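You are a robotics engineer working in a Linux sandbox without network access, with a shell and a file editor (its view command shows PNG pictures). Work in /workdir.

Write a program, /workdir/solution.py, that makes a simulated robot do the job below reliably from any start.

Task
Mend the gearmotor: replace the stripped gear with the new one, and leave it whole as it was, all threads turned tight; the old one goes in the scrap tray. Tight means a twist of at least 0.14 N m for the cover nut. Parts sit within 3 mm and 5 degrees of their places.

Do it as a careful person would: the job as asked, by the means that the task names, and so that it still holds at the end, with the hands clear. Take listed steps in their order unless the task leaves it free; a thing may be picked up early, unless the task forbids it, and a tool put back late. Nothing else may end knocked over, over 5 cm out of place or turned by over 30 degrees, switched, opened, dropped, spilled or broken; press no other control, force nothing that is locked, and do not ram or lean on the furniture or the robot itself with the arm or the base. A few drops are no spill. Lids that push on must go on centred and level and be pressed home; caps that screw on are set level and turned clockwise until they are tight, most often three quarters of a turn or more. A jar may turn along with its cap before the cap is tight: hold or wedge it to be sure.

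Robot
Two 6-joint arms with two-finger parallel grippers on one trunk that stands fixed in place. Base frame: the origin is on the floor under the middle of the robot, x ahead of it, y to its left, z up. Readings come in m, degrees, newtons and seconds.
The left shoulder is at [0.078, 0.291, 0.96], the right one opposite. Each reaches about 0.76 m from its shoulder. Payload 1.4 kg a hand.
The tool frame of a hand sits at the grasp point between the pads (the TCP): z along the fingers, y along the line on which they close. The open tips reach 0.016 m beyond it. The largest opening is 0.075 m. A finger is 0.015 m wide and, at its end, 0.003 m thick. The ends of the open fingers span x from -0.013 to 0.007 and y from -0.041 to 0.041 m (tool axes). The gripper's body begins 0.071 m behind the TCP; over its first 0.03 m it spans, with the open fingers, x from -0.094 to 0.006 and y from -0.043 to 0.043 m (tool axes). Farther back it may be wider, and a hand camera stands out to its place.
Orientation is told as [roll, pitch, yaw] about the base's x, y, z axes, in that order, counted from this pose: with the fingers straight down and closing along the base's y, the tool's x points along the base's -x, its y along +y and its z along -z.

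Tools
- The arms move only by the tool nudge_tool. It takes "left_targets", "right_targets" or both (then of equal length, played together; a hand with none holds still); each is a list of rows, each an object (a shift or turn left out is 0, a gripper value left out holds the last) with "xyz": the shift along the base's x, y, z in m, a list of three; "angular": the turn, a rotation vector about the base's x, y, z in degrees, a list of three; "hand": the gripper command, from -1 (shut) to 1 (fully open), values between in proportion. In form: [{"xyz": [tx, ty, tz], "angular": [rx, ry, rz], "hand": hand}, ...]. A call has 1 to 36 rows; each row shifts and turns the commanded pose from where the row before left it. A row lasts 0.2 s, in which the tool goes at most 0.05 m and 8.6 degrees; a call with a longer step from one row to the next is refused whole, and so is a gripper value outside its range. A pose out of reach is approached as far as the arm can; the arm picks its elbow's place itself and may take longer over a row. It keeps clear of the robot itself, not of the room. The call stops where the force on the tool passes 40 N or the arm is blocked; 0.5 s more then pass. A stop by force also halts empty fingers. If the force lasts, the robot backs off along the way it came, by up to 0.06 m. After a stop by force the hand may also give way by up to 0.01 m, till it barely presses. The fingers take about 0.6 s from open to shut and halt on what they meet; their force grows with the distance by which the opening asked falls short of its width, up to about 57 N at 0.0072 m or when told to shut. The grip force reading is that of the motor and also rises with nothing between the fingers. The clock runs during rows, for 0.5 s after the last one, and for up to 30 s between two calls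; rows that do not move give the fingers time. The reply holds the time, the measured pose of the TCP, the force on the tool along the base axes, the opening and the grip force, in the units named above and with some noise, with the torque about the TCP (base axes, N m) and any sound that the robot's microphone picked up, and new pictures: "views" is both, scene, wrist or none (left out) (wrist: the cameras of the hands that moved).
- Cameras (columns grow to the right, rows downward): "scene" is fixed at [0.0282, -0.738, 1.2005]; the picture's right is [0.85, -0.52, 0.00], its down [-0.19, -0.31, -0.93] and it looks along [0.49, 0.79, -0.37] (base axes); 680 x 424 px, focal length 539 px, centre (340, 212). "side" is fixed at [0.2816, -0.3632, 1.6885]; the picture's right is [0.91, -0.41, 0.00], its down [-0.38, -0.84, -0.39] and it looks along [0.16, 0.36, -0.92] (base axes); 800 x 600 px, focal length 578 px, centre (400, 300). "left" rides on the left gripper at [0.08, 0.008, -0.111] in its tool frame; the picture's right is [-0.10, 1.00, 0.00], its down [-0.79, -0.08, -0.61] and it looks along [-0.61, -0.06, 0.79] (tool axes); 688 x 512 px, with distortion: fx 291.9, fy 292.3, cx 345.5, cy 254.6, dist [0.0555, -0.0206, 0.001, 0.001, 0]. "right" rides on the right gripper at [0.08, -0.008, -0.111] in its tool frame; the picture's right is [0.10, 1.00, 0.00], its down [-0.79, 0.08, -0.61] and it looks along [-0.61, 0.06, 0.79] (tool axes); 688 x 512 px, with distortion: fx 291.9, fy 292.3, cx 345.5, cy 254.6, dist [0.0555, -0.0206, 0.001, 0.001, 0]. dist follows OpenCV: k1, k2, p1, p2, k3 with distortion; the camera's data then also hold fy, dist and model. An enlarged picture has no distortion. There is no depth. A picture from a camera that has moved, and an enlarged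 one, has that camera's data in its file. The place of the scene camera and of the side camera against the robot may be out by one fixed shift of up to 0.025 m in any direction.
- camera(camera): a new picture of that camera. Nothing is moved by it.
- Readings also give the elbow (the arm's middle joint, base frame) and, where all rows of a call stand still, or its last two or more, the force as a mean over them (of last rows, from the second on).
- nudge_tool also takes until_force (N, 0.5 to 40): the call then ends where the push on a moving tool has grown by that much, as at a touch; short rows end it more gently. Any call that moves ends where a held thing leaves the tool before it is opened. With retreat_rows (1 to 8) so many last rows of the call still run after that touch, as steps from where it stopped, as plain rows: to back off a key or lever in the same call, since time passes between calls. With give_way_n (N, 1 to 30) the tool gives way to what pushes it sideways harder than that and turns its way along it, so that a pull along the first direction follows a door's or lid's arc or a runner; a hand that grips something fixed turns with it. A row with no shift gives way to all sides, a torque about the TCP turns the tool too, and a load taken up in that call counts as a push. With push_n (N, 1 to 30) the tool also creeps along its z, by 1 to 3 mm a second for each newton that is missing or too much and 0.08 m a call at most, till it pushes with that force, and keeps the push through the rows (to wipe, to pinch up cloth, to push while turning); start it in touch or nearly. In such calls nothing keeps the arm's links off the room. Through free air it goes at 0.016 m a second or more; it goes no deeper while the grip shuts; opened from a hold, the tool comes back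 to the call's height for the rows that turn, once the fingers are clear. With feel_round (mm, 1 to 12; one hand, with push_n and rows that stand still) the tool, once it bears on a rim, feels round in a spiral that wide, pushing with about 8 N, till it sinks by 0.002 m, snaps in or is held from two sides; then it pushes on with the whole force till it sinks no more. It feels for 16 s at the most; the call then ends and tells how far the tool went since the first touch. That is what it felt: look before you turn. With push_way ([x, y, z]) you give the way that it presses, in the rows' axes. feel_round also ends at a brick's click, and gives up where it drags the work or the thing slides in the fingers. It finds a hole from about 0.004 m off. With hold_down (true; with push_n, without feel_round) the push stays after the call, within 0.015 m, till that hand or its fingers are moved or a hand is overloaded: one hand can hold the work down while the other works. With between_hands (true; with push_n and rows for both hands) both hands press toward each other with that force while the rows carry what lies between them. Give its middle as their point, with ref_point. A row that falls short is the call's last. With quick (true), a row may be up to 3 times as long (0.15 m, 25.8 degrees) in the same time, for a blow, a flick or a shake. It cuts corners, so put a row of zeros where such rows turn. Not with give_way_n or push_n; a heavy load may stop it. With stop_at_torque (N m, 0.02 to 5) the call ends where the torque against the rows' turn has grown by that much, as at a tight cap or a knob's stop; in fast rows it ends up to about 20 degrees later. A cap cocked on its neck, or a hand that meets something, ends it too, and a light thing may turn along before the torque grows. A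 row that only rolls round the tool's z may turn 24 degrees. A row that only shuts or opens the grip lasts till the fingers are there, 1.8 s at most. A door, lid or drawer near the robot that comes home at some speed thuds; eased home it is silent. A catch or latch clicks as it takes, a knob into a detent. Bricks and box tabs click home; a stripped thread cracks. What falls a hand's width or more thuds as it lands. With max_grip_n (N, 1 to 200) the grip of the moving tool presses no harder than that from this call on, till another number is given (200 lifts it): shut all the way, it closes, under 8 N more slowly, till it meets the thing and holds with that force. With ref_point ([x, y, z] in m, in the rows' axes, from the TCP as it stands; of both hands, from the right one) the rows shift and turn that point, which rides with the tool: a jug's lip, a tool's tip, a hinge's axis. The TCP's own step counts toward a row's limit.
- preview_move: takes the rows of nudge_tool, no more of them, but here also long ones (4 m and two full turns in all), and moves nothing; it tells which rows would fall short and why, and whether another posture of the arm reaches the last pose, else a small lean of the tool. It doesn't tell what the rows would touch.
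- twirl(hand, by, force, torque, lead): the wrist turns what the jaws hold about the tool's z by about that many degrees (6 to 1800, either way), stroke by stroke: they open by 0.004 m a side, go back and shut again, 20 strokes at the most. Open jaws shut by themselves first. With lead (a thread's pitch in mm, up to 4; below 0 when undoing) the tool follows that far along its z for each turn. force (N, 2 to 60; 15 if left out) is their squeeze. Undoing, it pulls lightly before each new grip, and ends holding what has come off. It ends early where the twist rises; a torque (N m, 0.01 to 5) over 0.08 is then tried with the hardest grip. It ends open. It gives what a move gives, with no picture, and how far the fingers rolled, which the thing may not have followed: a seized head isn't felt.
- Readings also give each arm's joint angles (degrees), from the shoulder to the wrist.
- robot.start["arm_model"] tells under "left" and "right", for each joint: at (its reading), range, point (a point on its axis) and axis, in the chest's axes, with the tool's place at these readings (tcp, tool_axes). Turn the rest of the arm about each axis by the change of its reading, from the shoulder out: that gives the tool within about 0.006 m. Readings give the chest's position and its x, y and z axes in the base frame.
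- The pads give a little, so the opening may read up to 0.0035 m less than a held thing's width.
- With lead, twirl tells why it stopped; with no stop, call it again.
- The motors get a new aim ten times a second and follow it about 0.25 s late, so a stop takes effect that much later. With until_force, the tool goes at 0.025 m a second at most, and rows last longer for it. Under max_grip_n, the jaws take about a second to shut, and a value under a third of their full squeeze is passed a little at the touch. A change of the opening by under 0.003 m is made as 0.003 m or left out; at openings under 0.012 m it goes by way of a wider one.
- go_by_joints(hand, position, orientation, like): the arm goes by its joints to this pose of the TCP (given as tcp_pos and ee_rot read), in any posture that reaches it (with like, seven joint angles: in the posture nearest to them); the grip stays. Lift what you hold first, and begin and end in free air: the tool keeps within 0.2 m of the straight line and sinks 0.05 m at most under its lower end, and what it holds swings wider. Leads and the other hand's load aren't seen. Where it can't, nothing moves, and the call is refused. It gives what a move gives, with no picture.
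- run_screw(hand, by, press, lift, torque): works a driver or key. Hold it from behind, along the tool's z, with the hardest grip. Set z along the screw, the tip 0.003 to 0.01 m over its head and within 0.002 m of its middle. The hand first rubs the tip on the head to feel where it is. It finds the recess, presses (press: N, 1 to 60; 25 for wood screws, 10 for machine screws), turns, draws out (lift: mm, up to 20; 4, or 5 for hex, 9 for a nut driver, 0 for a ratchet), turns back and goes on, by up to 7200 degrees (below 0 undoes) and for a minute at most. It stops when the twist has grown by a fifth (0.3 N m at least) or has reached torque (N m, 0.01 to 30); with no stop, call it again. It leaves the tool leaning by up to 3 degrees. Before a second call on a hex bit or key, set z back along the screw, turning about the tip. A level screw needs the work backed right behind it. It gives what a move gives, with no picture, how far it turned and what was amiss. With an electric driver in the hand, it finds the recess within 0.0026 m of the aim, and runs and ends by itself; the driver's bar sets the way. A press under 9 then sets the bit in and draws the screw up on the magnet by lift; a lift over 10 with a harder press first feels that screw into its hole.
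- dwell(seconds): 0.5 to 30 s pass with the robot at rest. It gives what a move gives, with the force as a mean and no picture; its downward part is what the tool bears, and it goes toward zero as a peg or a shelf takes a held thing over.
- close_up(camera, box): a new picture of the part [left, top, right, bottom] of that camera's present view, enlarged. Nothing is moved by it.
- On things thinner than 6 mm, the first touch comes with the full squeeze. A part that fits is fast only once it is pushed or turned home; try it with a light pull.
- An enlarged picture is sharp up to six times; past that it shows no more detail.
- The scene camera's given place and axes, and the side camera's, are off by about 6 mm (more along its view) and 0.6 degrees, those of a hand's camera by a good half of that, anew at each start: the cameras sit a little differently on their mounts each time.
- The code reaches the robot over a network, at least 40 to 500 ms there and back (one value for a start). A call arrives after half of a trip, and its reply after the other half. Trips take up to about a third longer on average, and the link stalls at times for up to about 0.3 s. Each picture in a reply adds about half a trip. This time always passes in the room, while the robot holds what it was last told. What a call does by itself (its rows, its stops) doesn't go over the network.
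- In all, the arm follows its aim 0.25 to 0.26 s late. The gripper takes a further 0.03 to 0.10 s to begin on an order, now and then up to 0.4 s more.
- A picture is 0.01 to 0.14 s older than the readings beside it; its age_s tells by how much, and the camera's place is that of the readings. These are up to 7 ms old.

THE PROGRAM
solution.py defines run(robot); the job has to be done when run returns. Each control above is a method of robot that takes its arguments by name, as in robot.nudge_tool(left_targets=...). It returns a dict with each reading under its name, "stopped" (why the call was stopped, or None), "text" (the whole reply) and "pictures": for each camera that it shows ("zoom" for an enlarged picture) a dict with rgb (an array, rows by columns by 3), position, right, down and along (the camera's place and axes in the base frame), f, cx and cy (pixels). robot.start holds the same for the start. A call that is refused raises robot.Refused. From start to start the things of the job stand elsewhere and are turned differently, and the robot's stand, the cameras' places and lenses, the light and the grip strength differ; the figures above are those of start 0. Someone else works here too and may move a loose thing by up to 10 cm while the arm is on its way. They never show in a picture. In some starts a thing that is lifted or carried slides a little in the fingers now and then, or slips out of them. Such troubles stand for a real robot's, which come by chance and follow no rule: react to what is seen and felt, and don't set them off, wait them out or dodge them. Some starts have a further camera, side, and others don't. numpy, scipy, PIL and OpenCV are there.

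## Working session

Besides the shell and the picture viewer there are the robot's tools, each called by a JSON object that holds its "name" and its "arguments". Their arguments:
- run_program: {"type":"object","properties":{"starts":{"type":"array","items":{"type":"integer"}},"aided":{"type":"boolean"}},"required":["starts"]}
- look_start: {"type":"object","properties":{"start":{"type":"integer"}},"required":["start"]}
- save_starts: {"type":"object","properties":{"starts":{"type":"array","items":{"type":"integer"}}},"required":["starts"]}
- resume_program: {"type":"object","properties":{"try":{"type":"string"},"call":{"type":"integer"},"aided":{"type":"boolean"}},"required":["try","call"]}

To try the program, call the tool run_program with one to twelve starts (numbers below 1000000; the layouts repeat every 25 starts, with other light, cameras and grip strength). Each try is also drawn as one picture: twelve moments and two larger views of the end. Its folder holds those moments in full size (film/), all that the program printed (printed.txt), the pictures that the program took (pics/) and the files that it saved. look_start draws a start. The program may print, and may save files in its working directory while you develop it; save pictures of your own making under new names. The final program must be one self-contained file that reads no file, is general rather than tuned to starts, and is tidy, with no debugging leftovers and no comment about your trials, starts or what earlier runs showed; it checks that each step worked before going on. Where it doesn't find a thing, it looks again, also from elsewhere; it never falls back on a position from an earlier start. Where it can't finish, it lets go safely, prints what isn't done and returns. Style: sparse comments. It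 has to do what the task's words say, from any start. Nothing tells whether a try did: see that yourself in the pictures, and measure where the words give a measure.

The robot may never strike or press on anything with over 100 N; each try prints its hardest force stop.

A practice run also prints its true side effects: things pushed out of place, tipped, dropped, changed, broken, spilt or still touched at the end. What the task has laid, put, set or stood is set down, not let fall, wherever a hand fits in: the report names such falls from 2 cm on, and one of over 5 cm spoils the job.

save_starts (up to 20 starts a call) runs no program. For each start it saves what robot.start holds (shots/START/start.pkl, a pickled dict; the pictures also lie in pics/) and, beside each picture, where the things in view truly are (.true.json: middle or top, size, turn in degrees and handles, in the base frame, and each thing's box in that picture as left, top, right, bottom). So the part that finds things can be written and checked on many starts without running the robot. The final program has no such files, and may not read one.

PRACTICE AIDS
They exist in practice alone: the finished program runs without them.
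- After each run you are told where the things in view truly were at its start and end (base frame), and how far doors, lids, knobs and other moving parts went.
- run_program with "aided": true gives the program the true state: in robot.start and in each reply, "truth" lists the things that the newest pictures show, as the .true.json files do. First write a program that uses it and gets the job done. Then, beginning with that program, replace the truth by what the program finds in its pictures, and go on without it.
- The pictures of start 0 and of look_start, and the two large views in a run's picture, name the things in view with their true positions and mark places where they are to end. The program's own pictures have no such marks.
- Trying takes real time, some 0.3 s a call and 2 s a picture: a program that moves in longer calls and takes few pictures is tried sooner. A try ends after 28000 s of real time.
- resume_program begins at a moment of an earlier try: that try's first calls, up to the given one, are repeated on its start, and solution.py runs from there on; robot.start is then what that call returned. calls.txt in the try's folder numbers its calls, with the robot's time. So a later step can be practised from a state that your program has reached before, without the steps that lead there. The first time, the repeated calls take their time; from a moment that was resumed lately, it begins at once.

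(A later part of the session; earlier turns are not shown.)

```bash
cd /workdir; cat dev/arm.py
```

```text
from parts import *
# ---------------------------------------------------------------- the arms

TIP = np.array([-1.0, 0.0, 16.0])
FRICTION = np.array([0.145, 0.33, 0.28, 0.28, 0.27, 0.145])  # how far each joint trails its command


class Trouble(Exception):
    """A step went wrong and may be tried again."""


class Lost(Exception):
    """The job can't be finished."""


def hand_turn(heading, pitch):
    """The hand with its camera looking along the heading, and its fingers leaning that way by the pitch."""
    return rot(Z * heading) @ rot(-Y * pitch) @ DOWN


def hand_at(tips, heading, pitch):
    R = hand_turn(heading, pitch)
    return pose(tips - R @ TIP, R)


class Arm:
    """An arm with its camera. It learns, from views of the motor, how far its readings are from the truth."""

    # Joint offsets, base shift, turn of the camera on the hand, and the play in the joints.
    DOUBT = np.r_[4.0, [2.5] * 5, 30.0, 30.0, 6.0, [0.5] * 3, 0.15, 0.25, 0.25, 0.4, 0.3, 0.3]

    def __init__(self, robot, side):
        self.robot, self.side, self.chain = robot, side, Chain(robot.start, side)
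        self.note(robot.start)
        self.command = self.reading.copy()
        self.whole = View(robot.start['pictures'][side])
        self.whole.balance()
        self.camera = inv(self.reading) @ self.whole.T
        self.error, self.doubt, self.fixed_at = np.zeros(18), np.diag(self.DOUBT ** 2), self.q
        self.lead = np.zeros(6)
        self.anchored, self.held, self.hold = False, None, None

    def note(self, reply):
        R = Rotation.from_euler('xyz', reply[self.side + '_ee_rot'], degrees=True).as_matrix()
        self.reading = pose(1000 * np.array(reply[self.side + '_tcp_pos']), R @ DOWN)
        self.q = self.chain.joints(self.reading)
        self.width = 1000 * reply[self.side + '_width']
        self.force = np.array(reply[self.side + '_contact_force'])
        self.torque = np.array(reply[self.side + '_torque'])
        self.reply = reply

    def truth(self, q, error=None):
        e = self.error if error is None else error
        return shifted(self.chain.frames(q + e[:6] + e[12:])[0], e[6:9]) @ pose(R=rot(e[9:12]))

    def joints_for(self, T):
        e = self.error
        return self.chain.joints(shifted(T @ pose(R=rot(-e[9:12])), -e[6:9])) - e[:6] - e[12:]

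    def slack(self, T):
        """Roughly how many degrees the pose is clear of the arm's limits. A stretched arm can't bend its wrist fully."""
        q, limits = self.joints_for(T), self.chain.limits
        wrist = np.interp(q[2], (30, 45, 65), (77, 80, 84)) - q[3]
        return min((q - limits[:, 0]).min(), (limits[:, 1] - q).min(), q[2] - 37, 2.5 * wrist + 1)

    @property
    def tool(self):
        return self.truth(self.q)

    @property
    def tips(self):
        return apply(self.tool, TIP)

    @property
    def load(self):
        return self.tool @ self.hold

    def eye(self, view=None):
        return self.truth(self.q if view is None else view.q) @ self.camera

    def rates(self, q, frame):
        """How a twist of a seen thing, in its own frame, follows from the arm's errors."""
        def seen(e):
            return inv(self.truth(q, e)) @ frame
        back = inv(seen(self.error))
        return np.array([untwist(back @ seen(self.error + 0.01 * e)) for e in np.eye(18)]).T / 0.01

    def forget(self, view):
        """The play in the joints changes as they travel."""
        keep = np.r_[np.ones(12), np.full(6, 0.9 * np.exp(-norm(view.q - self.fixed_at) / 60))]
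        self.doubt = self.doubt * np.outer(keep, keep) + np.diag((1 - keep ** 2) * self.DOUBT ** 2)
        self.error, self.fixed_at = self.error * keep, view.q

    def spread(self, view, frame):
        """The covariance of a known frame's pose in the view."""
        rates = self.rates(view.q, frame)
        return rates @ self.doubt @ rates.T + np.diag([0.3] * 3 + [0.1] * 3) ** 2

    def learn(self, view, frame, seen, info):
        """Correct the arm's errors, given the pose in the camera of a thing whose frame is known."""
        noise = np.linalg.inv(info) + np.diag([0.03] * 3 + [0.02] * 3) ** 2
        before = self.error.copy()
        for _ in range(3):
            rates = self.rates(view.q, frame)
            gain = self.doubt @ rates.T @ np.linalg.inv(rates @ self.doubt @ rates.T + noise)
            miss = untwist(inv(inv(self.eye(view)) @ frame) @ seen)
            self.error = before + gain @ (miss + rates @ (self.error - before))
        self.doubt, self.anchored = self.doubt - gain @ rates @ self.doubt, True

    # Moving

    def follow(self, steps, rest=1, **options):
        """One row for each step: a true pose, an opening, or both. The commands lead the joints by their friction."""
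        rows, q, longest = [], self.q, 3 if options.get('quick') else 1
        for step in steps:
            T, opening = step if isinstance(step, tuple) else (step, None) if np.ndim(step) else (None, step)
            row = {} if opening is None else {'hand': float(np.clip(opening / 37.5 - 1, -1, 1))}
            if T is None:
                rows.append(row)
                continue
            goal = np.clip(self.joints_for(T), self.chain.limits[:, 0] + 0.7, self.chain.limits[:, 1] - 0.7)
            moves = np.abs(goal - q) > 0.06
            self.lead, q = moves * np.sign(goal - q) * FRICTION, np.where(moves, goal, q)
            T = self.chain.frames(q + self.lead)[0]
            shift, turn = (T[:3, 3] - self.command[:3, 3]) / 1000, turn_of(T[:3, :3] @ self.command[:3, :3].T)
            parts = int(max(norm(shift) / 0.049, norm(turn) / 8.55) / longest) + 1
            rows += [dict(row, xyz=(shift / parts).tolist(), angular=(turn / parts).tolist()) for _ in range(parts)]
            self.command = T
        rows += [{} for _ in range(rest)]
        for first in range(0, len(rows), 36):
            self.note(self.robot.nudge_tool(**{self.side + '_targets': rows[first:first + 36]}, **options))
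            short = first + 36 >= len(rows) and norm((self.command - self.reading)[:3, 3]) > 30
            if self.reply['stopped'] or short or 'as far as the arm can' in self.reply['text']:
                print('   follow:', [l for l in self.reply['text'].split('\n') if not l.startswith('chest') and not (l.startswith(('left_', 'right_')) and len(l) < 75)], 'q', self.q, 'cmd', self.chain.joints(self.command), (self.command - self.reading)[:3, 3])  # dev
                self.command = self.reading.copy()
                raise Trouble(self.reply['stopped'] or f'the {self.side} arm fell short')
        if self.held is not None and not self.grips(self.held):
            raise Trouble(f'the {self.held.name} slipped out')

    def grips(self, part):
        return part.width - 3.5 < self.width < part.width + 2.5

    def open(self, opening):
        """Ease off and open the fingers."""
        self.held, start = None, self.tool
        self.follow([shifted(start, 0.3 * Z), (shifted(start, 0.4 * Z), opening)], rest=2)

    def trim(self, gain=0.3):
        """After a move through free air, take up what the joints lag beyond their friction."""
        command = self.chain.joints(self.command)
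        excess = command - self.q - self.lead
        if norm(self.force) < 6:
            self.command = self.chain.frames(command - gain * excess)[0]

    def line(self, start, goal, speed):
        shift, turn = goal[:3, 3] - start[:3, 3], turn_of(goal[:3, :3] @ start[:3, :3].T)
        count = int(max(norm(shift) / (0.2 * speed), norm(turn) / 6)) + 1
        return [pose(start[:3, 3] + shift * s, rot(turn * s) @ start[:3, :3]) for s in np.arange(1, count + 1) / count]

    def sweep(self, start, goal, speed):
        """A path by the joints that keeps the height between that of both ends."""
        q0, q1 = self.joints_for(start), self.joints_for(goal)
        count = int(max(norm(goal[:3, 3] - start[:3, 3]) / (0.2 * speed), np.abs(q1 - q0).max() / 7)) + 1
        steps = []
        for s in np.arange(1, count + 1) / count:
            s = 0.7 * s + 0.15 * (1 - np.cos(np.pi * s))
            steps.append(self.truth(q0 + s * (q1 - q0)))
            steps[-1][2, 3] = start[2, 3] + s * (goal[2, 3] - start[2, 3])
        return steps

    def go(self, T, speed=60.0, **options):
        self.follow(self.line(self.tool, T, speed), **options)

    def glide(self, T, height=4.0):
        """Steps onto a pose from a little over it. The hand turns about its load or its fingertips meanwhile,
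        so that no joint sticks and each takes up its play on the same side every time."""
        goal, at = self.joints_for(T), apply(T, TIP if self.held is None else apply(self.hold, self.held.bore))

        def off(turn, share):
            return pose(at + share * height * Z, rot(share * rot(Z * goal[0]) @ turn)) @ shifted(T, -at)

        def ease(turn):
            return np.abs(self.joints_for(off(turn, 1)) - goal).min() - 9 * (self.slack(off(turn, 1)) < 1)

        turn = max(np.array(list(itertools.product([1.5], (-1.6, -0.8, 0.8, 1.6), (-1.5, 1.5)))), key=ease)
        return [off(turn, share) for share in (1, 1, 0.6, 0.25, 0)]

    def miss(self, T):
        return apply(T, TIP) - self.tips

    def place(self, T, within=1.2, speed=50.0, tries=3):
        """Move through free air until the fingertips are at the pose."""
        for _ in range(tries):
            steps = self.glide(T)
            self.follow(self.line(self.tool, steps[0], speed) + steps[1:], rest=0)
            self.trim()
            if norm(self.miss(T) * [1, 1, 0.7]) < within:
                break

    # Seeing

    def look(self, centre=None, zoom=1.0):
        """A view from the hand, enlarged round a point of the room if one is given."""
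        if centre is None:
            view = self.whole = View(self.robot.camera(camera=self.side)['pictures'][self.side], self.whole.gain)
            view.balance()
        else:
            half = self.whole.size / zoom / 2
            middle = np.clip(self.whole.project(apply(inv(self.eye()), centre)), half, self.whole.size - half)
            box = [int(round(x)) for x in np.r_[middle - half, middle + half]]
            view = View(self.robot.close_up(camera=self.side, box=box)['pictures']['zoom'], self.whole.gain)
        view.q, view.width = self.q, self.width
        return view

    def in_view(self, view, but=None):
        """The hand and its load as bodies in the camera's frame."""
        bodies = [(finger_solids(view.width), inv(self.camera))]
        return bodies + ([(self.held.solids, inv(self.camera) @ self.hold)] if self.held not in (None, but) else [])

    def calibrate(self, views):
        """Find the open fingertips in enlarged views, and with them the camera's true place on the hand."""
        solids, prior, spread = finger_solids(views[0].width, True), inv(self.camera), np.diag([4.0] * 3 + [0.01] * 3) ** 2
        fits = [track([view], solids, prior, spread) for view in views]
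        T, _, best = max(fits, key=lambda fit: fit[2])
        clear = [view for view, fit in zip(views, fits) if fit[2] > best - 0.08]
        self.camera = inv(track(clear, solids, T, spread, rough=False)[0])
        return best > 0.7
```

```bash
cd /workdir; cat dev/scene.py
```

```text
from arm import *
# ---------------------------------------------------------------- the scene


def blobs(mask, least):
    _, _, stats, centres = cv2.connectedComponentsWithStats(mask.astype(np.uint8))
    return centres[1:][stats[1:, cv2.CC_STAT_AREA] >= least]


def motor_guesses(view, eye):
    """Poses of the closed motor in the camera, from its two nuts and the bush between them."""
    tint = looks(cv2.blur(view.image, (3, 3)))
    spots = blobs((tint[..., 1] < -0.17) & (np.abs(tint[..., 0] - 0.07) < 0.16), 25)
    spots = on_level(eye, view.rays(spots), BENCH + 108)
    for a, b, c in itertools.permutations(spots[:24], 3):
        scale = 2 * POST / norm(c - a)
        if 0.75 < scale < 1.3 and norm(a + (c - a) * (POST + SHAFT) / (2 * POST) - b) < 12:
            top = eye[:3, 3] + scale * ((a + c) / 2 - eye[:3, 3])
            yield inv(eye) @ pose(top - 109 * Z, rot(Z * yaw_of(c - a)))


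class Scene:
    """The motor, the parts and a map of the bench."""

    CELL = 4.0

    def __init__(self):
        self.motor, self.frame = None, frame_solids()
        self.frame_points = np.vstack([solid.rim() for solid in self.frame])
        self.nuts, self.cover, self.tray = [nut('first nut', -POST), nut('second nut', POST)], cover(), tray()
        self.old, self.new = gear('stripped gear', BROWN, 0, 18.3), gear('new gear', WHITE, 0, 18.3)
        self.gears = [gear('black gear', BLACK, 1, 19.9), gear('blue gear', BLUE, 2, 20.7),
                      gear('gold gear', BRASS, 3, 21.5, 14.0), gear('output gear', STEEL, 4, 22.3)]
        self.new.seated = self.new.square = False
        self.parts = [*self.nuts, self.cover, self.old, self.new, *self.gears, self.tray]
        x, y = np.meshgrid(np.arange(40, 900, self.CELL), np.arange(-800, 800, self.CELL), indexing='ij')
        self.cells = np.dstack([x, y, np.full(x.shape, BENCH)])
        self.mat, self.low = np.zeros(x.shape, bool), np.zeros(x.shape, bool)
        self.terrain = np.zeros((0, 3))

    @property
    def back(self):
        return self.motor[:3, 1] * np.sign(self.motor[:3, 1] @ self.motor[:3, 3])

    def where(self, part):
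        return shifted(self.motor @ part.home, Z * part.rise) if part.seated else part.T

    def bodies(self, motor, eye, but=None):
        """The parts in a camera's frame, given the motor's pose in it."""
        seated = [(p.solids, motor @ shifted(p.home, Z * p.rise)) for p in self.parts if p.seated and p is not but]
        return seated + [(p.solids, inv(eye) @ p.T) for p in self.parts if not p.seated and p.T is not None and p is not but]

    def fit_motor(self, arm, views, prior, spread):
        hand, eye = arm.in_view(views[0]), arm.eye(views[0])
        return track(views, self.frame, prior, spread, lambda T: hand + self.bodies(T, eye))

    def anchor(self, arm, views):
        """Find the motor in an arm's views without knowing where it is."""
        spread = np.diag([5.0] * 3 + [4.0, 3.0, 2.0]) ** 2
        spread = pose_spread(spread, 100 * Z)
        fits = [(*self.fit_motor(arm, [view], guess, spread), view) for view in views for guess in motor_guesses(view, arm.eye(view))]
        fits = [fit for fit in fits if fit[2] > 0.6]
        if not fits:
            return False
        T, info, met, view = max(fits, key=lambda fit: fit[2])
        if self.motor is None:
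            eye = arm.eye(view)
            seen = eye @ T
            level = swing(seen[:3, 2], Z)
            centre = eye[:3, 3] + level @ (seen[:3, 3] - eye[:3, 3])
            self.motor = pose([*centre[:2], BENCH], level @ seen[:3, :3])
        arm.forget(view)
        arm.learn(view, self.motor, T, info)
        return True

    def fix(self, arm, views):
        """Correct the arm's errors by the motor, where enough of it shows."""
        view = views[0]
        arm.forget(view)
        prior = inv(arm.eye(view)) @ self.motor
        if view.inside(view.project(apply(prior, self.frame_points))).mean() < 0.2:
            return False
        before = arm.truth(view.q)  # dev
        for wider in (1, 9):
            spread = wider * arm.spread(view, self.motor)
            T, info, met = self.fit_motor(arm, views, prior, spread)
            jump = untwist(inv(prior) @ T)
            good = met > 0.55 + 0.02 * wider and jump @ np.linalg.solve(spread, jump) < 100
            if good:
                arm.doubt = arm.doubt * np.sqrt(wider)
                arm.learn(view, self.motor, T, info - np.linalg.inv(spread) + 1e-4 * np.eye(6))
                break
        print('   fix', arm.side, good, 'wide' * (wider > 1), round(met, 2), 'maha', round(jump @ np.linalg.solve(spread, jump), 1), 'dtool', arm.truth(view.q)[:3, 3] - before[:3, 3], turn_of(arm.truth(view.q)[:3, :3] @ before[:3, :3].T), view.q.round())  # dev
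        LOG.append(dict(side=arm.side, q=view.q, T=T, info=info - np.linalg.inv(spread), met=met, camera=arm.camera, motor=self.motor, held=arm.held and arm.held.name, force=arm.force))  # dev
        return good

    # The loose parts

    def around(self, arm, view, part=None):
        """All known bodies but one in a view's frame."""
        eye = arm.eye(view)
        motor = inv(eye) @ self.motor
        return arm.in_view(view, part) + [(self.frame, motor)] + self.bodies(motor, eye, part)

    def sight(self, arm, views, part, guess, spread):
        """Fit a part to views near a guess. Returns how well its edges and colour bear it out (0..1), and its pose."""
        view, eye, others = views[0], arm.eye(views[0]), self.around(arm, views[0], part)
        spread = np.diag(np.array(spread, float) * [1, 1, 1, 1, 1, 1 if part is self.cover else 0.001]) ** 2
        T, _, met = track(views, part.solids, inv(eye) @ guess, spread, lambda T: others)
        outline = view.project(apply(T, part.points))
        pixels = np.linspace(np.maximum(outline.min(0), 0), np.minimum(outline.max(0), view.size - 1), 40).T
        pixels = np.dstack(np.meshgrid(*pixels)).reshape(-1, 2)
        depth, stuff = cast([(part.solids, T)], np.zeros(3), view.rays(pixels))
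        shows = (stuff == part.stuff) & (depth < cast(others, np.zeros(3), view.rays(pixels))[0])
        colour = view.sample(pixels[None], view.likeness(part.stuff))[0, shows].sum() / max(shows.sum(), 30)
        print('   sight', part.name, 'met', round(met, 2), 'colour', round(colour, 2), 'd', untwist(inv(guess) @ eye @ T))  # dev
        return met * (colour > 0.45), eye @ T

    def patches(self, arm, view, part, level=0.0):
        """Poses on a level where a view shows a patch of the part's colour and size, each with a mark up to 1."""
        pixels = np.dstack(np.meshgrid(np.arange(1.5, view.size[0], 4), np.arange(1.5, view.size[1], 4)))
        depth, stuff = (a.reshape(pixels.shape[:2]) for a in cast(self.around(arm, view, part), np.zeros(3), view.rays(pixels.reshape(-1, 2))))
        akin = [STEEL, WHITE] if part.stuff in (STEEL, WHITE) else [BRASS, BROWN] if part.stuff in (BRASS, BROWN) else [part.stuff]
        depth = np.where(np.isin(stuff, akin), 1.0, np.minimum(depth, 5000)).astype(np.float32)
        seen = apply(inv(arm.eye(view)), self.cells + Z * (level + part.middle))
        pixel = view.project(seen)
        shows = view.inside(pixel) & (view.sample(pixel / 4 - 0.4, cv2.erode(depth, np.ones((2, 2)))) > norm(seen, axis=-1) - 15)
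        shows &= seen[..., 2] > 0.5 * norm(seen, axis=-1)
        like = view.sample(pixel, view.likeness(part.stuff)) * shows
        local, behind = np.abs(apply(inv(self.motor), self.cells)), (self.cells - self.motor[:3, 3]) @ self.back
        allowed = (local[..., 0] < 135) & (local[..., 1] < (35 if level else 60))
        allowed |= (level == 0) & (self.gaps(self.mat | self.low) < min(part.radius, 50) + 16) & (norm(local, axis=-1) < 560) & (behind < 200)
        found, size = [], int(part.radius / self.CELL) + 5
        for turn in range(0, 360 if part is self.cover else 180, 10) if part.radius > 50 else (0,):
            corners = (rot(Z * turn) @ part.points.T).T[:, 1::-1] / self.CELL + size
            foot = cv2.fillConvexPoly(np.zeros((2 * size + 1,) * 2, np.float32), cv2.convexHull(np.rint(corners).astype(np.int32)), 1)
            ring = cv2.dilate(foot, np.ones((9, 9))) - cv2.dilate(foot, np.ones((3, 3)))
            inner, outer = ([cv2.filter2D(a.astype(np.float32), -1, k / k.sum()) for a in (like, shows)] for k in (foot, ring))
            mark = allowed * (inner[0] / (0.75 * inner[1] + 0.25) - outer[0] / (outer[1] + 0.1))
            peaks = np.argwhere((mark > 0.25) & (mark == cv2.dilate(mark, np.ones((size, size)))))
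            found += [(mark[i, j], pose(self.cells[i, j] + Z * level, rot(Z * turn))) for i, j in peaks]
        return sorted(found, key=lambda patch: -patch[0])

    # The bench

    def chart(self, view, eye):
        """Mark the cells of the bench that show bare in a view."""
        seen = apply(inv(eye), self.cells)
        pixel = view.project(seen)
        bare = cv2.erode(cv2.morphologyEx(view.mat().astype(np.uint8), cv2.MORPH_CLOSE, np.ones((3, 3))), np.ones((3, 3)))
        self.mat |= (view.sample(pixel, bare.astype(np.float32)) > 0.5) & view.inside(pixel) & (seen[..., 2] > 0.5 * norm(seen, axis=-1))

    def still_bare(self, arm, view, cells):
        """Whether nothing has come to lie on these cells; what has is taken off the chart."""
        seen = apply(inv(arm.eye(view)), self.cells[cells])
        pixel = view.project(seen)
        shows = view.inside(pixel, 4) & (cast(self.around(arm, view), np.zeros(3), unit(seen))[0] > norm(seen, axis=1))
        covered = shows & (view.sample(pixel[None], view.mat().astype(np.float32))[0] < 0.5)
        print('   bare', shows.mean().round(2), covered.sum(), 'of', len(covered))  # dev
        if covered.sum() < max(8, 0.08 * shows.sum()):
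            return True
        self.mat[cells] &= ~covered
        return False

    def footprint(self, part, T, margin=0.0):
        cells = np.rint((apply(T, part.points)[:, 1::-1] - self.cells[0, 0, 1::-1]) / self.CELL).astype(np.int32)
        return self.gaps(cv2.fillConvexPoly(np.zeros(self.mat.shape, np.uint8), cv2.convexHull(cells), 1) > 0) <= margin

    def gaps(self, free):
        return self.CELL * cv2.distanceTransform((~free).astype(np.uint8), cv2.DIST_L2, 5)

    def raise_terrain(self):
        """What isn't bare bench or a known thing counts as a heap that gets higher toward its middle."""
        local = apply(inv(self.motor), self.cells)
        behind = (self.cells - self.motor[:3, 3]) @ self.back
        known = (np.abs(local[..., 0]) < 136) & (np.abs(behind) < 50) | self.low
        hull = cv2.fillConvexPoly(np.zeros(self.mat.shape, np.uint8), cv2.convexHull(cv2.findNonZero(self.mat.astype(np.uint8))), 1)
        free = self.mat | known | (cv2.erode(hull, np.ones((5, 5))) == 0) & (behind < 0)
        gap = self.gaps(free)
        count, label = cv2.connectedComponents((~free).astype(np.uint8))
        deep = np.array([gap[label == k].max(initial=0) for k in range(count)])[label] > 45
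        height = np.where(deep, np.minimum(1.5 * gap + 5, 280), np.minimum(gap + 2, 22))
        keep = ~free & (gap < 200) & ((gap < 40) | (np.indices(gap.shape) % 2 == 0).all(0))
        stand = [[x, y, BENCH + 95] for x in (130, 165) for y in range(-450, 451, 10)]
        self.terrain = np.vstack([(self.cells + height[..., None] * Z)[keep], stand])

    def obstacles(self, near, but=()):
        things = [apply(self.where(p), p.points) for p in self.parts if p not in but and self.where(p) is not None]
        points = np.vstack([self.terrain, apply(self.motor, self.frame_points), *things])
        return points[norm(points[:, :2] - near[:2], axis=1) < 200]


LOG = []  # dev
```

```bash
cd /workdir; cat dev/hands.py
```

```text
from scene import *
# ---------------------------------------------------------------- handling

CRUISE = BENCH + 128
LOOKOUTS = ((-38, 330), (-15, 400, 215), (15, 330), (50, 270), (25, 250))


def turned(T, heading):
    """The pose of a round part, spun about its own axis to a heading."""
    return pose(T[:3, 3], swing(Z, T[:3, 2]) @ rot(Z * heading))


class Hands:
    """Moving the arms about, and finding, taking and setting down parts. A hold is a part's pose in the hand."""

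    def __init__(self, robot):
        self.robot, self.scene = robot, Scene()
        self.arms, self.busy = [Arm(robot, 'left'), Arm(robot, 'right')], None

    def st(self, arm, tag):  # dev
        P = apply(inv(self.scene.motor), arm.tips if arm.held is None else arm.load[:3, 3]) if self.scene.motor is not None else ''  # dev
        print(f'{arm.reply["time"]:7.1f}', arm.side[0], tag, P, 'w', round(arm.width, 1), 'F', arm.force, 'T', arm.torque, arm.reply.get('sound') or '')  # dev

    @property
    def ready(self):
        return [arm for arm in self.arms if arm.anchored]

    def lookout(self, arm, azimuth, reach=290.0, height=245.0, pitch=8.0):
        azimuth *= np.sign(arm.chain.base[1])
        return hand_at(arm.chain.base * [1, 1, 0] + rot(Z * azimuth) @ [reach, 0, BENCH + height], azimuth, pitch)

    def aloft(self, arm, T):
        """The pose, raised till the fingers and their load pass over the motor."""
        lowest = apply(T, TIP)[2] if arm.held is None else (T @ arm.hold)[2, 3]
        return shifted(T, Z * max(0.0, CRUISE - lowest))

    def use(self, arm):
        """Only one arm is at work; the other one waits at its last lookout."""
        if self.busy not in (None, arm):
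            self.travel(self.busy, self.lookout(self.busy, *LOOKOUTS[-1]), 200, exact=False)
        self.busy = arm

    def travel(self, arm, T, speed=150.0, opening=None, exact=True):
        """Go up, over and down to a pose."""
        start, (T, *last) = arm.tool, arm.glide(T) if exact else [T]
        if norm((T - start)[:2, 3]) < 8 and norm(turn_of(T[:3, :3] @ start[:3, :3].T)) < 8:
            steps = arm.line(start, T, speed / 2)
        else:
            up, over = self.aloft(arm, start), self.aloft(arm, T)
            steps = arm.line(start, up, speed / 2) + [up] * int(up[2, 3] > start[2, 3] + 5) + arm.sweep(up, over, speed)
            if over[2, 3] > T[2, 3] + 1:
                steps += [over] + arm.line(over, T, speed / 2)
        if opening is not None:
            steps[len(steps) // 2] = (steps[len(steps) // 2], opening)
        arm.follow(steps + last, rest=int(not exact))
        arm.trim()

    # Choosing how to hold

    def holds(self, part):
        return [inv(hand_at(Z * (part.height + 5 * np.sin(np.radians(pitch))), heading, pitch))
                for pitch in (0, 10, 20, 30, 40) for heading in ((0, 180) if part is self.scene.cover else (0,))]

    def way(self, arm, part, T, hold):
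        """The best turn for a part at T in this hold, with a mark that is negative if it won't do."""
        scene, facing = self.scene, yaw_of(self.scene.back)
        points, best = None, (-9.0, T)
        for G in [T] if part is scene.cover else [turned(T, facing + turn) for turn in range(-165, 181, 15)]:
            H = G @ inv(hold)
            high = shifted(H, Z * max(0.0, CRUISE - T[2, 3]))
            slack = min(arm.slack(H), arm.slack(high) + 5)
            if slack < 1:
                continue
            points = scene.obstacles(T[:3, 3], [part]) if points is None else points
            clear = min(hand_clearance(H, part.width + 11, points), hand_clearance(high, part.width + 11, points) - 5)
            eye = (shifted(H, 15 * Z) @ arm.camera)[:3, 3]
            sights = apply(T, part.points[::4]) - eye
            hidden = np.mean(cast([(scene.frame, scene.motor)], eye, unit(sights))[0] < norm(sights, axis=1) - 3)
            askance = abs(wrap(yaw_of(-H[:3, 0]) - facing)) / 300 + angle_between(H[:3, 2], -Z) / 200
            mark = min(slack / 16, 1) + min(clear / 8, 1) - askance - hidden / 2
            best = max(best, (mark if clear > 1 else min(mark, 0) + clear - 1.5, G), key=lambda way: way[0])
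        return best

    def stroke(self, arm, nut, hold, margin=4.0):
        """The longest range of headings through which a nut can be turned on its stud."""
        T = self.scene.motor @ nut.home
        points, runs = self.scene.obstacles(T[:3, 3], self.scene.nuts + [self.scene.cover]), [[0]]
        headings = yaw_of(T[:3, 3] - arm.chain.base) + np.arange(-140, 141, 5)
        poses = [turned(T, heading) @ inv(hold) for heading in headings]
        good = [min(arm.slack(H), arm.slack(shifted(H, 25 * Z)) + 5) > margin and hand_clearance(H, 30, points) > 5 for H in poses]
        runs += [[heading for _, heading in run] for fine, run in itertools.groupby(zip(good, headings), lambda pair: pair[0]) if fine]
        run = max(runs, key=len)
        return run[0], run[-1]

    def mark(self, arm, part, T, hold):
        if part in self.scene.nuts and T[2, 3] > BENCH + POST_TOP:
            low, high = self.stroke(arm, part, hold, 9.0)
            return (high - low - 30 - 1.5 * angle_between(hold[2, :3], -Z)) / 100
        return self.way(arm, part, T, hold)[0]

    def choose(self, part, places):
        """The mark, arm and hold that serve best at all the places."""
        options = [(min(self.mark(arm, part, T, hold) for T in places), arm, hold) for arm in self.ready for hold in self.holds(part)]
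        print('   choose', part.name, ' '.join(f'{a.side[0]}{angle_between(h[2, :3], -Z):.0f}:{m:.2f}' for m, a, h in options if m > -0.3))  # dev
        return max(options, key=lambda option: option[0] + 0.15 * (option[1] is self.busy and option[0] > 0))

    def spot(self, part, holds, near):
        """A free place on the bench that each (arm, hold) can serve."""
        scene = self.scene
        taken = ~scene.mat
        for other in scene.parts:
            for T in (other.berth, None if other.seated else other.T):
                if T is not None and other is not part:
                    taken = taken | scene.footprint(other, T)
        room = scene.gaps(taken)
        long = part is scene.cover
        cells = scene.cells[::3, ::3][room[::3, ::3] > (14 if long else part.radius) + 20]
        cost = norm(cells[:, :2] - near[:2], axis=1) + 2 * np.maximum(0, (cells - scene.motor[:3, 3]) @ scene.back)
        best = (np.inf, None)
        for k in np.argsort(cost)[:1500]:
            for turn in (0, -30, 30, -60, 60, 90) if long else (0,):
                T = pose(cells[k], rot(Z * turn) @ scene.motor[:3, :3])
                price = cost[k] + abs(turn)
                if price > best[0]:
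                    continue
                under = np.rint((apply(T, part.points)[:, :2] - scene.cells[0, 0, :2]) / scene.CELL).astype(int)
                if room[tuple(np.clip(under, 0, np.array(room.shape) - 1).T)].min() > 16:
                    mark = min(self.way(arm, part, T, hold)[0] for arm, hold in holds)
                    if mark > 0:
                        best = min(best, (price + 250 * (2 - mark), T), key=lambda spot: spot[0])
            if cost[k] + 40 > best[0]:
                break
        if best[1] is None:
            raise Trouble(f'there is no free place for the {part.name}')
        return best[1]

    # Looking

    def close_view(self, arm, part, T):
        middle = apply(T, Z * part.middle)
        return arm.look(middle, np.clip(norm(middle - arm.eye()[:3, 3]) / np.clip(6 * part.radius - 15, 55, 115), 1.3, 4))

    def look(self, arm, part, T, tag=''):
        """A close and a whole view of a part's place. They also correct the arm by the motor."""
        views = [arm.look(), self.close_view(arm, part, T)]
        self.scene.fix(arm, views)
        self.shot(arm, tag + ' ' + part.name, views)  # dev
        return views if part.radius > 50 else views[::-1]

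    def shot(self, arm, tag, views):  # dev
        print('   shot', len(SHOTS), tag)  # dev
        SHOTS.append(dict(tag=tag, views=views, eye=arm.eye(), camera=arm.camera, motor=self.scene.motor, held=arm.held and arm.held.name, hold=arm.hold, tool=arm.tool, side=arm.side,  # dev
                          parts={p.name: (p.seated, self.scene.where(p)) for p in self.scene.parts}))  # dev

    def check_place(self, arm, part, spread):
        """See that a part is where it is thought to be, and correct that."""
        scene = self.scene
        mark, T = scene.sight(arm, self.look(arm, part, scene.where(part), 'over'), part, scene.where(part), spread)
        if mark < 0.42:
            part.decoys.append(scene.where(part)[:3, 3])
            raise Trouble(f'the {part.name} is not where it was')
        part.T = T

    def check_hold(self, arm):
        """See how the part lies in the fingers."""
        part = arm.held
        mark, T = self.scene.sight(arm, self.look(arm, part, arm.load, 'held'), part, arm.load, (2, 2, 1, 1, 1, 2))
        if mark > 0.42:
            arm.hold = inv(arm.tool) @ T

    def spy(self, arm, view, part, present=False):
        """The mark and pose of the best likeness of a loose part in a view. A present view can be enlarged."""
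        scene = self.scene
        patches = scene.patches(arm, view, part)[:3]
        if part is not scene.tray:
            patches += scene.patches(arm, view, part, DECK)[:1] if present else []
            patches = [(mark, T) for mark, T in patches if sum(norm(T[:3, 3] - decoy) < 12 for decoy in part.decoys) < 2]
            patches = [scene.sight(arm, [self.close_view(arm, part, T), view] if present and part.radius < 50 else [view],
                                   part, T, (4, 4, 3, 5, 5, 5)) for _, T in patches]
        return max(patches, key=lambda patch: patch[0], default=(0.0, None))

    def vantage(self, point):
        """An arm and a pose from which its camera looks down on a point as steeply as it can, or None."""
        options = []
        for arm, turn, lean in itertools.product(self.ready, (0, -40, 40, -75, 75), (8, 25)):
            out = rot(Z * yaw_of(point - arm.chain.base))
            R = out @ rot(-Y * lean) @ hand_turn(turn, 0)
            for short in range(-60, 240, 30):
                eye = np.r_[point[:2], BENCH + 300] - out @ (X * short + rot(Z * turn) @ X * 50)
                T = pose(eye - R @ arm.camera[:3, 3], R)
                if arm.slack(T) > 2 and hand_clearance(T, 75, self.scene.obstacles(T[:3, 3])) > 20:
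                    options.append((abs(short + 50 * np.cos(np.radians(turn))) + abs(turn) / 4 + 50 * (arm is not self.busy), arm, T))
        return min(options, key=lambda option: option[0])[1:] if options else None

    def inspect(self, point):
        """Look down on a point, and bring the chart up to date. Returns the arm and its view, or None."""
        vantage = self.vantage(point)
        if vantage is None:
            return None
        arm, T = vantage
        self.use(arm)
        self.travel(arm, T, 200, exact=False)
        view = arm.look()
        self.scene.fix(arm, [view])
        self.scene.chart(view, arm.eye(view))
        self.scene.raise_terrain()
        self.shot(arm, 'search new gear', [view, view])  # dev
        return arm, view

    def find(self, part):
        """Search for a part, from where it was last seen outward."""
        scene = self.scene
        last = scene.motor[:3, 3] + 70 * scene.back if part.last is None else part.last[:3, 3]
        points = [apply(scene.motor, X * u) + behind * scene.back for u in range(-260, 521, 130) for behind in (70, -110, -240)]
        for point in [last] + sorted(points, key=lambda point: norm(point - last)):
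            seen = self.inspect(point)
            if seen is None:
                continue
            mark, T = self.spy(*seen, part, True)
            if part.home is not None and part.last is not None and norm((part.last - scene.motor @ part.home)[:2, 3]) < 12:
                part.rise = THREAD_START * (part in scene.nuts)
                home = shifted(scene.motor @ part.home, Z * part.rise)
                if scene.sight(seen[0], [self.close_view(seen[0], part, home), seen[1]], part, home, (0.5,) * 6)[0] > max(mark, 0.55):
                    part.seated = True
                    return
            if mark > 0.55:
                self.locate(part, T)
                return
        raise Lost(f'the {part.name} is nowhere to be seen')

    def locate(self, part, T):
        part.square = part is not self.scene.new and angle_between(T[:3, 2], Z) < 6 and T[2, 3] < BENCH + 4
        part.T = pose([*T[:2, 3], BENCH], rot(Z * yaw_of(T[:3, 0]))) if part.square else T
        self.scene.low |= self.scene.footprint(part, T, 8)
        self.scene.raise_terrain()
        print('   found', part.name, apply(inv(self.scene.motor), T[:3, 3]), 'tilt', round(angle_between(T[:3, 2], Z), 1))  # dev

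    def survey(self):
        """Find the motor, the new gear and the tray, calibrate the arms and chart the bench."""
        scene, views = self.scene, {arm: [] for arm in self.arms}
        for arm in self.arms:
            arm.go(shifted(arm.tool, Z * max(0.0, BENCH + 220 - arm.tips[2])), 100)
            self.travel(arm, self.lookout(arm, *LOOKOUTS[-1]), 200, 75, exact=False)
        for arm in self.arms:
            close = []
            for lookout in LOOKOUTS:
                self.travel(arm, self.lookout(arm, *lookout), 220, exact=False)
                views[arm].append(arm.look())
                close.append(arm.look(apply(arm.tool, 8 * Z), 2.6))
            arm.calibrate(close)
            scene.anchor(arm, views[arm])
            print('   anchor', arm.side, arm.anchored, arm.camera[:3, 3])  # dev
        for arm, turn in itertools.product(self.arms, (0, -20, 20)):
            if not arm.anchored and (scene.motor is None or norm((scene.motor[:3, 3] - arm.chain.base)[:2]) < 720):
                azimuth = -30 if scene.motor is None else yaw_of(scene.motor[:3, 3] - arm.chain.base) * np.sign(arm.chain.base[1])
                self.use(arm)
                self.travel(arm, self.lookout(arm, max(azimuth + turn, -50), 390, 225, 25), 200, exact=False)
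                views[arm].append(arm.look())
                scene.anchor(arm, views[arm][-1:])
                print('   anchor', arm.side, arm.anchored)  # dev
        if scene.motor is None:
            raise Lost('the gearmotor is nowhere to be seen')
        seen = [(arm, view) for arm in self.ready for view in views[arm]]
        for arm, view in seen:
            scene.fix(arm, [view])
        for arm, view in seen:
            scene.chart(view, arm.eye(view))
        scene.raise_terrain()
        print('motor', scene.motor[:3, 3], yaw_of(scene.motor[:3, 0]))  # dev
        seen += filter(None, [self.inspect(apply(scene.motor, X * u) + 70 * scene.back) for u in (-60, 60)])
        for part in (scene.tray, scene.new):
            mark, T = max((self.spy(arm, view, part) for arm, view in seen), key=lambda patch: patch[0])
            if mark > 0.55:
                self.locate(part, T)
            else:
                self.find(part)

    # Taking and setting down

    def take(self, arm, part, hold):
        scene = self.scene
        G = self.way(arm, part, scene.where(part), hold)[1]
        self.use(arm)
        self.travel(arm, self.aloft(arm, shifted(G @ inv(hold), 25 * Z)), opening=part.width + 11, exact=False)

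        def grasp(height):
            T = scene.where(part)
            return shifted(T if part is scene.cover else turned(T, yaw_of(G[:3, 0])), Z * height) @ inv(hold)

        if part.seated:
            scene.fix(arm, [arm.look()])
            arm.place(grasp(20), 9, 80)
            self.look(arm, part, scene.where(part), 'over')
        else:
            self.check_place(arm, part, (5, 5, 2, 1, 1, 4))
            arm.place(grasp(20), 9, 80)
            self.check_place(arm, part, (3, 3, 1.5, 1, 1, 2))
        arm.place(grasp(0))
        self.st(arm, 'at ' + part.name)  # dev
        arm.follow([0.0])
        self.st(arm, 'gripped')  # dev
        self.lift(arm, part, grasp(0) @ hold)

    def confirm(self, arm, part):
        """Shut fingers that don't hold the part leave its place in doubt."""
        if not arm.grips(part):
            part.last, part.T, part.seated = self.scene.where(part), None, False
            raise Trouble(f'the fingers missed the {part.name}')

    def lift(self, arm, part, T):
        """Raise the gripped part from its pose, straight up while it is on a pin."""
        self.confirm(arm, part)
        arm.held, arm.hold = part, inv(arm.tool) @ T
        guided, part.seated, part.T, part.rise, part.decoys = part.seated, False, None, 0.0, []
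        start = arm.tool
        if guided:
            arm.go(shifted(start, Z * (part.entry + 5)), 25)
            self.st(arm, 'drawn')  # dev
        arm.go(self.aloft(arm, shifted(start, 30 * Z)), 60)

    def hover(self, arm, T):
        """Carry the load to over a pose, and look."""
        self.travel(arm, self.aloft(arm, self.way(arm, arm.held, T, arm.hold)[1] @ inv(arm.hold)), exact=False)
        view = arm.look()
        self.scene.fix(arm, [view])
        self.shot(arm, 'hover ' + arm.held.name, [view, view])  # dev
        return view

    def set_down(self, arm, T):
        """Lower the load till what lies under it takes it over."""
        part = arm.held
        G = self.way(arm, part, T, arm.hold)[1]
        self.travel(arm, shifted(G, 8 * Z) @ inv(arm.hold))
        for depth in (5, 9, 13, 17):
            arm.go(shifted(G, -depth * Z) @ inv(arm.hold), 20)
            self.st(arm, f'down {depth}')  # dev
            if arm.load[2, 3] > G[2, 3] - depth + 2:
                break
        part.T, part.square = pose([*arm.load[:2, 3], G[2, 3]], G[:3, :3]), True
        arm.open(part.width + 11)
        arm.go(shifted(arm.tool, 30 * Z))

    def put_aside(self, arm, holds, near):
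        """Set the load on a free place."""
        part, scene = arm.held, self.scene
        for _ in range(4):
            T, part.berth = self.spot(part, holds, near) if part.berth is None else part.berth, None
            if scene.still_bare(arm, self.hover(arm, T), scene.footprint(part, T, 8)):
                break
        self.set_down(arm, T)


SHOTS = []  # dev
```

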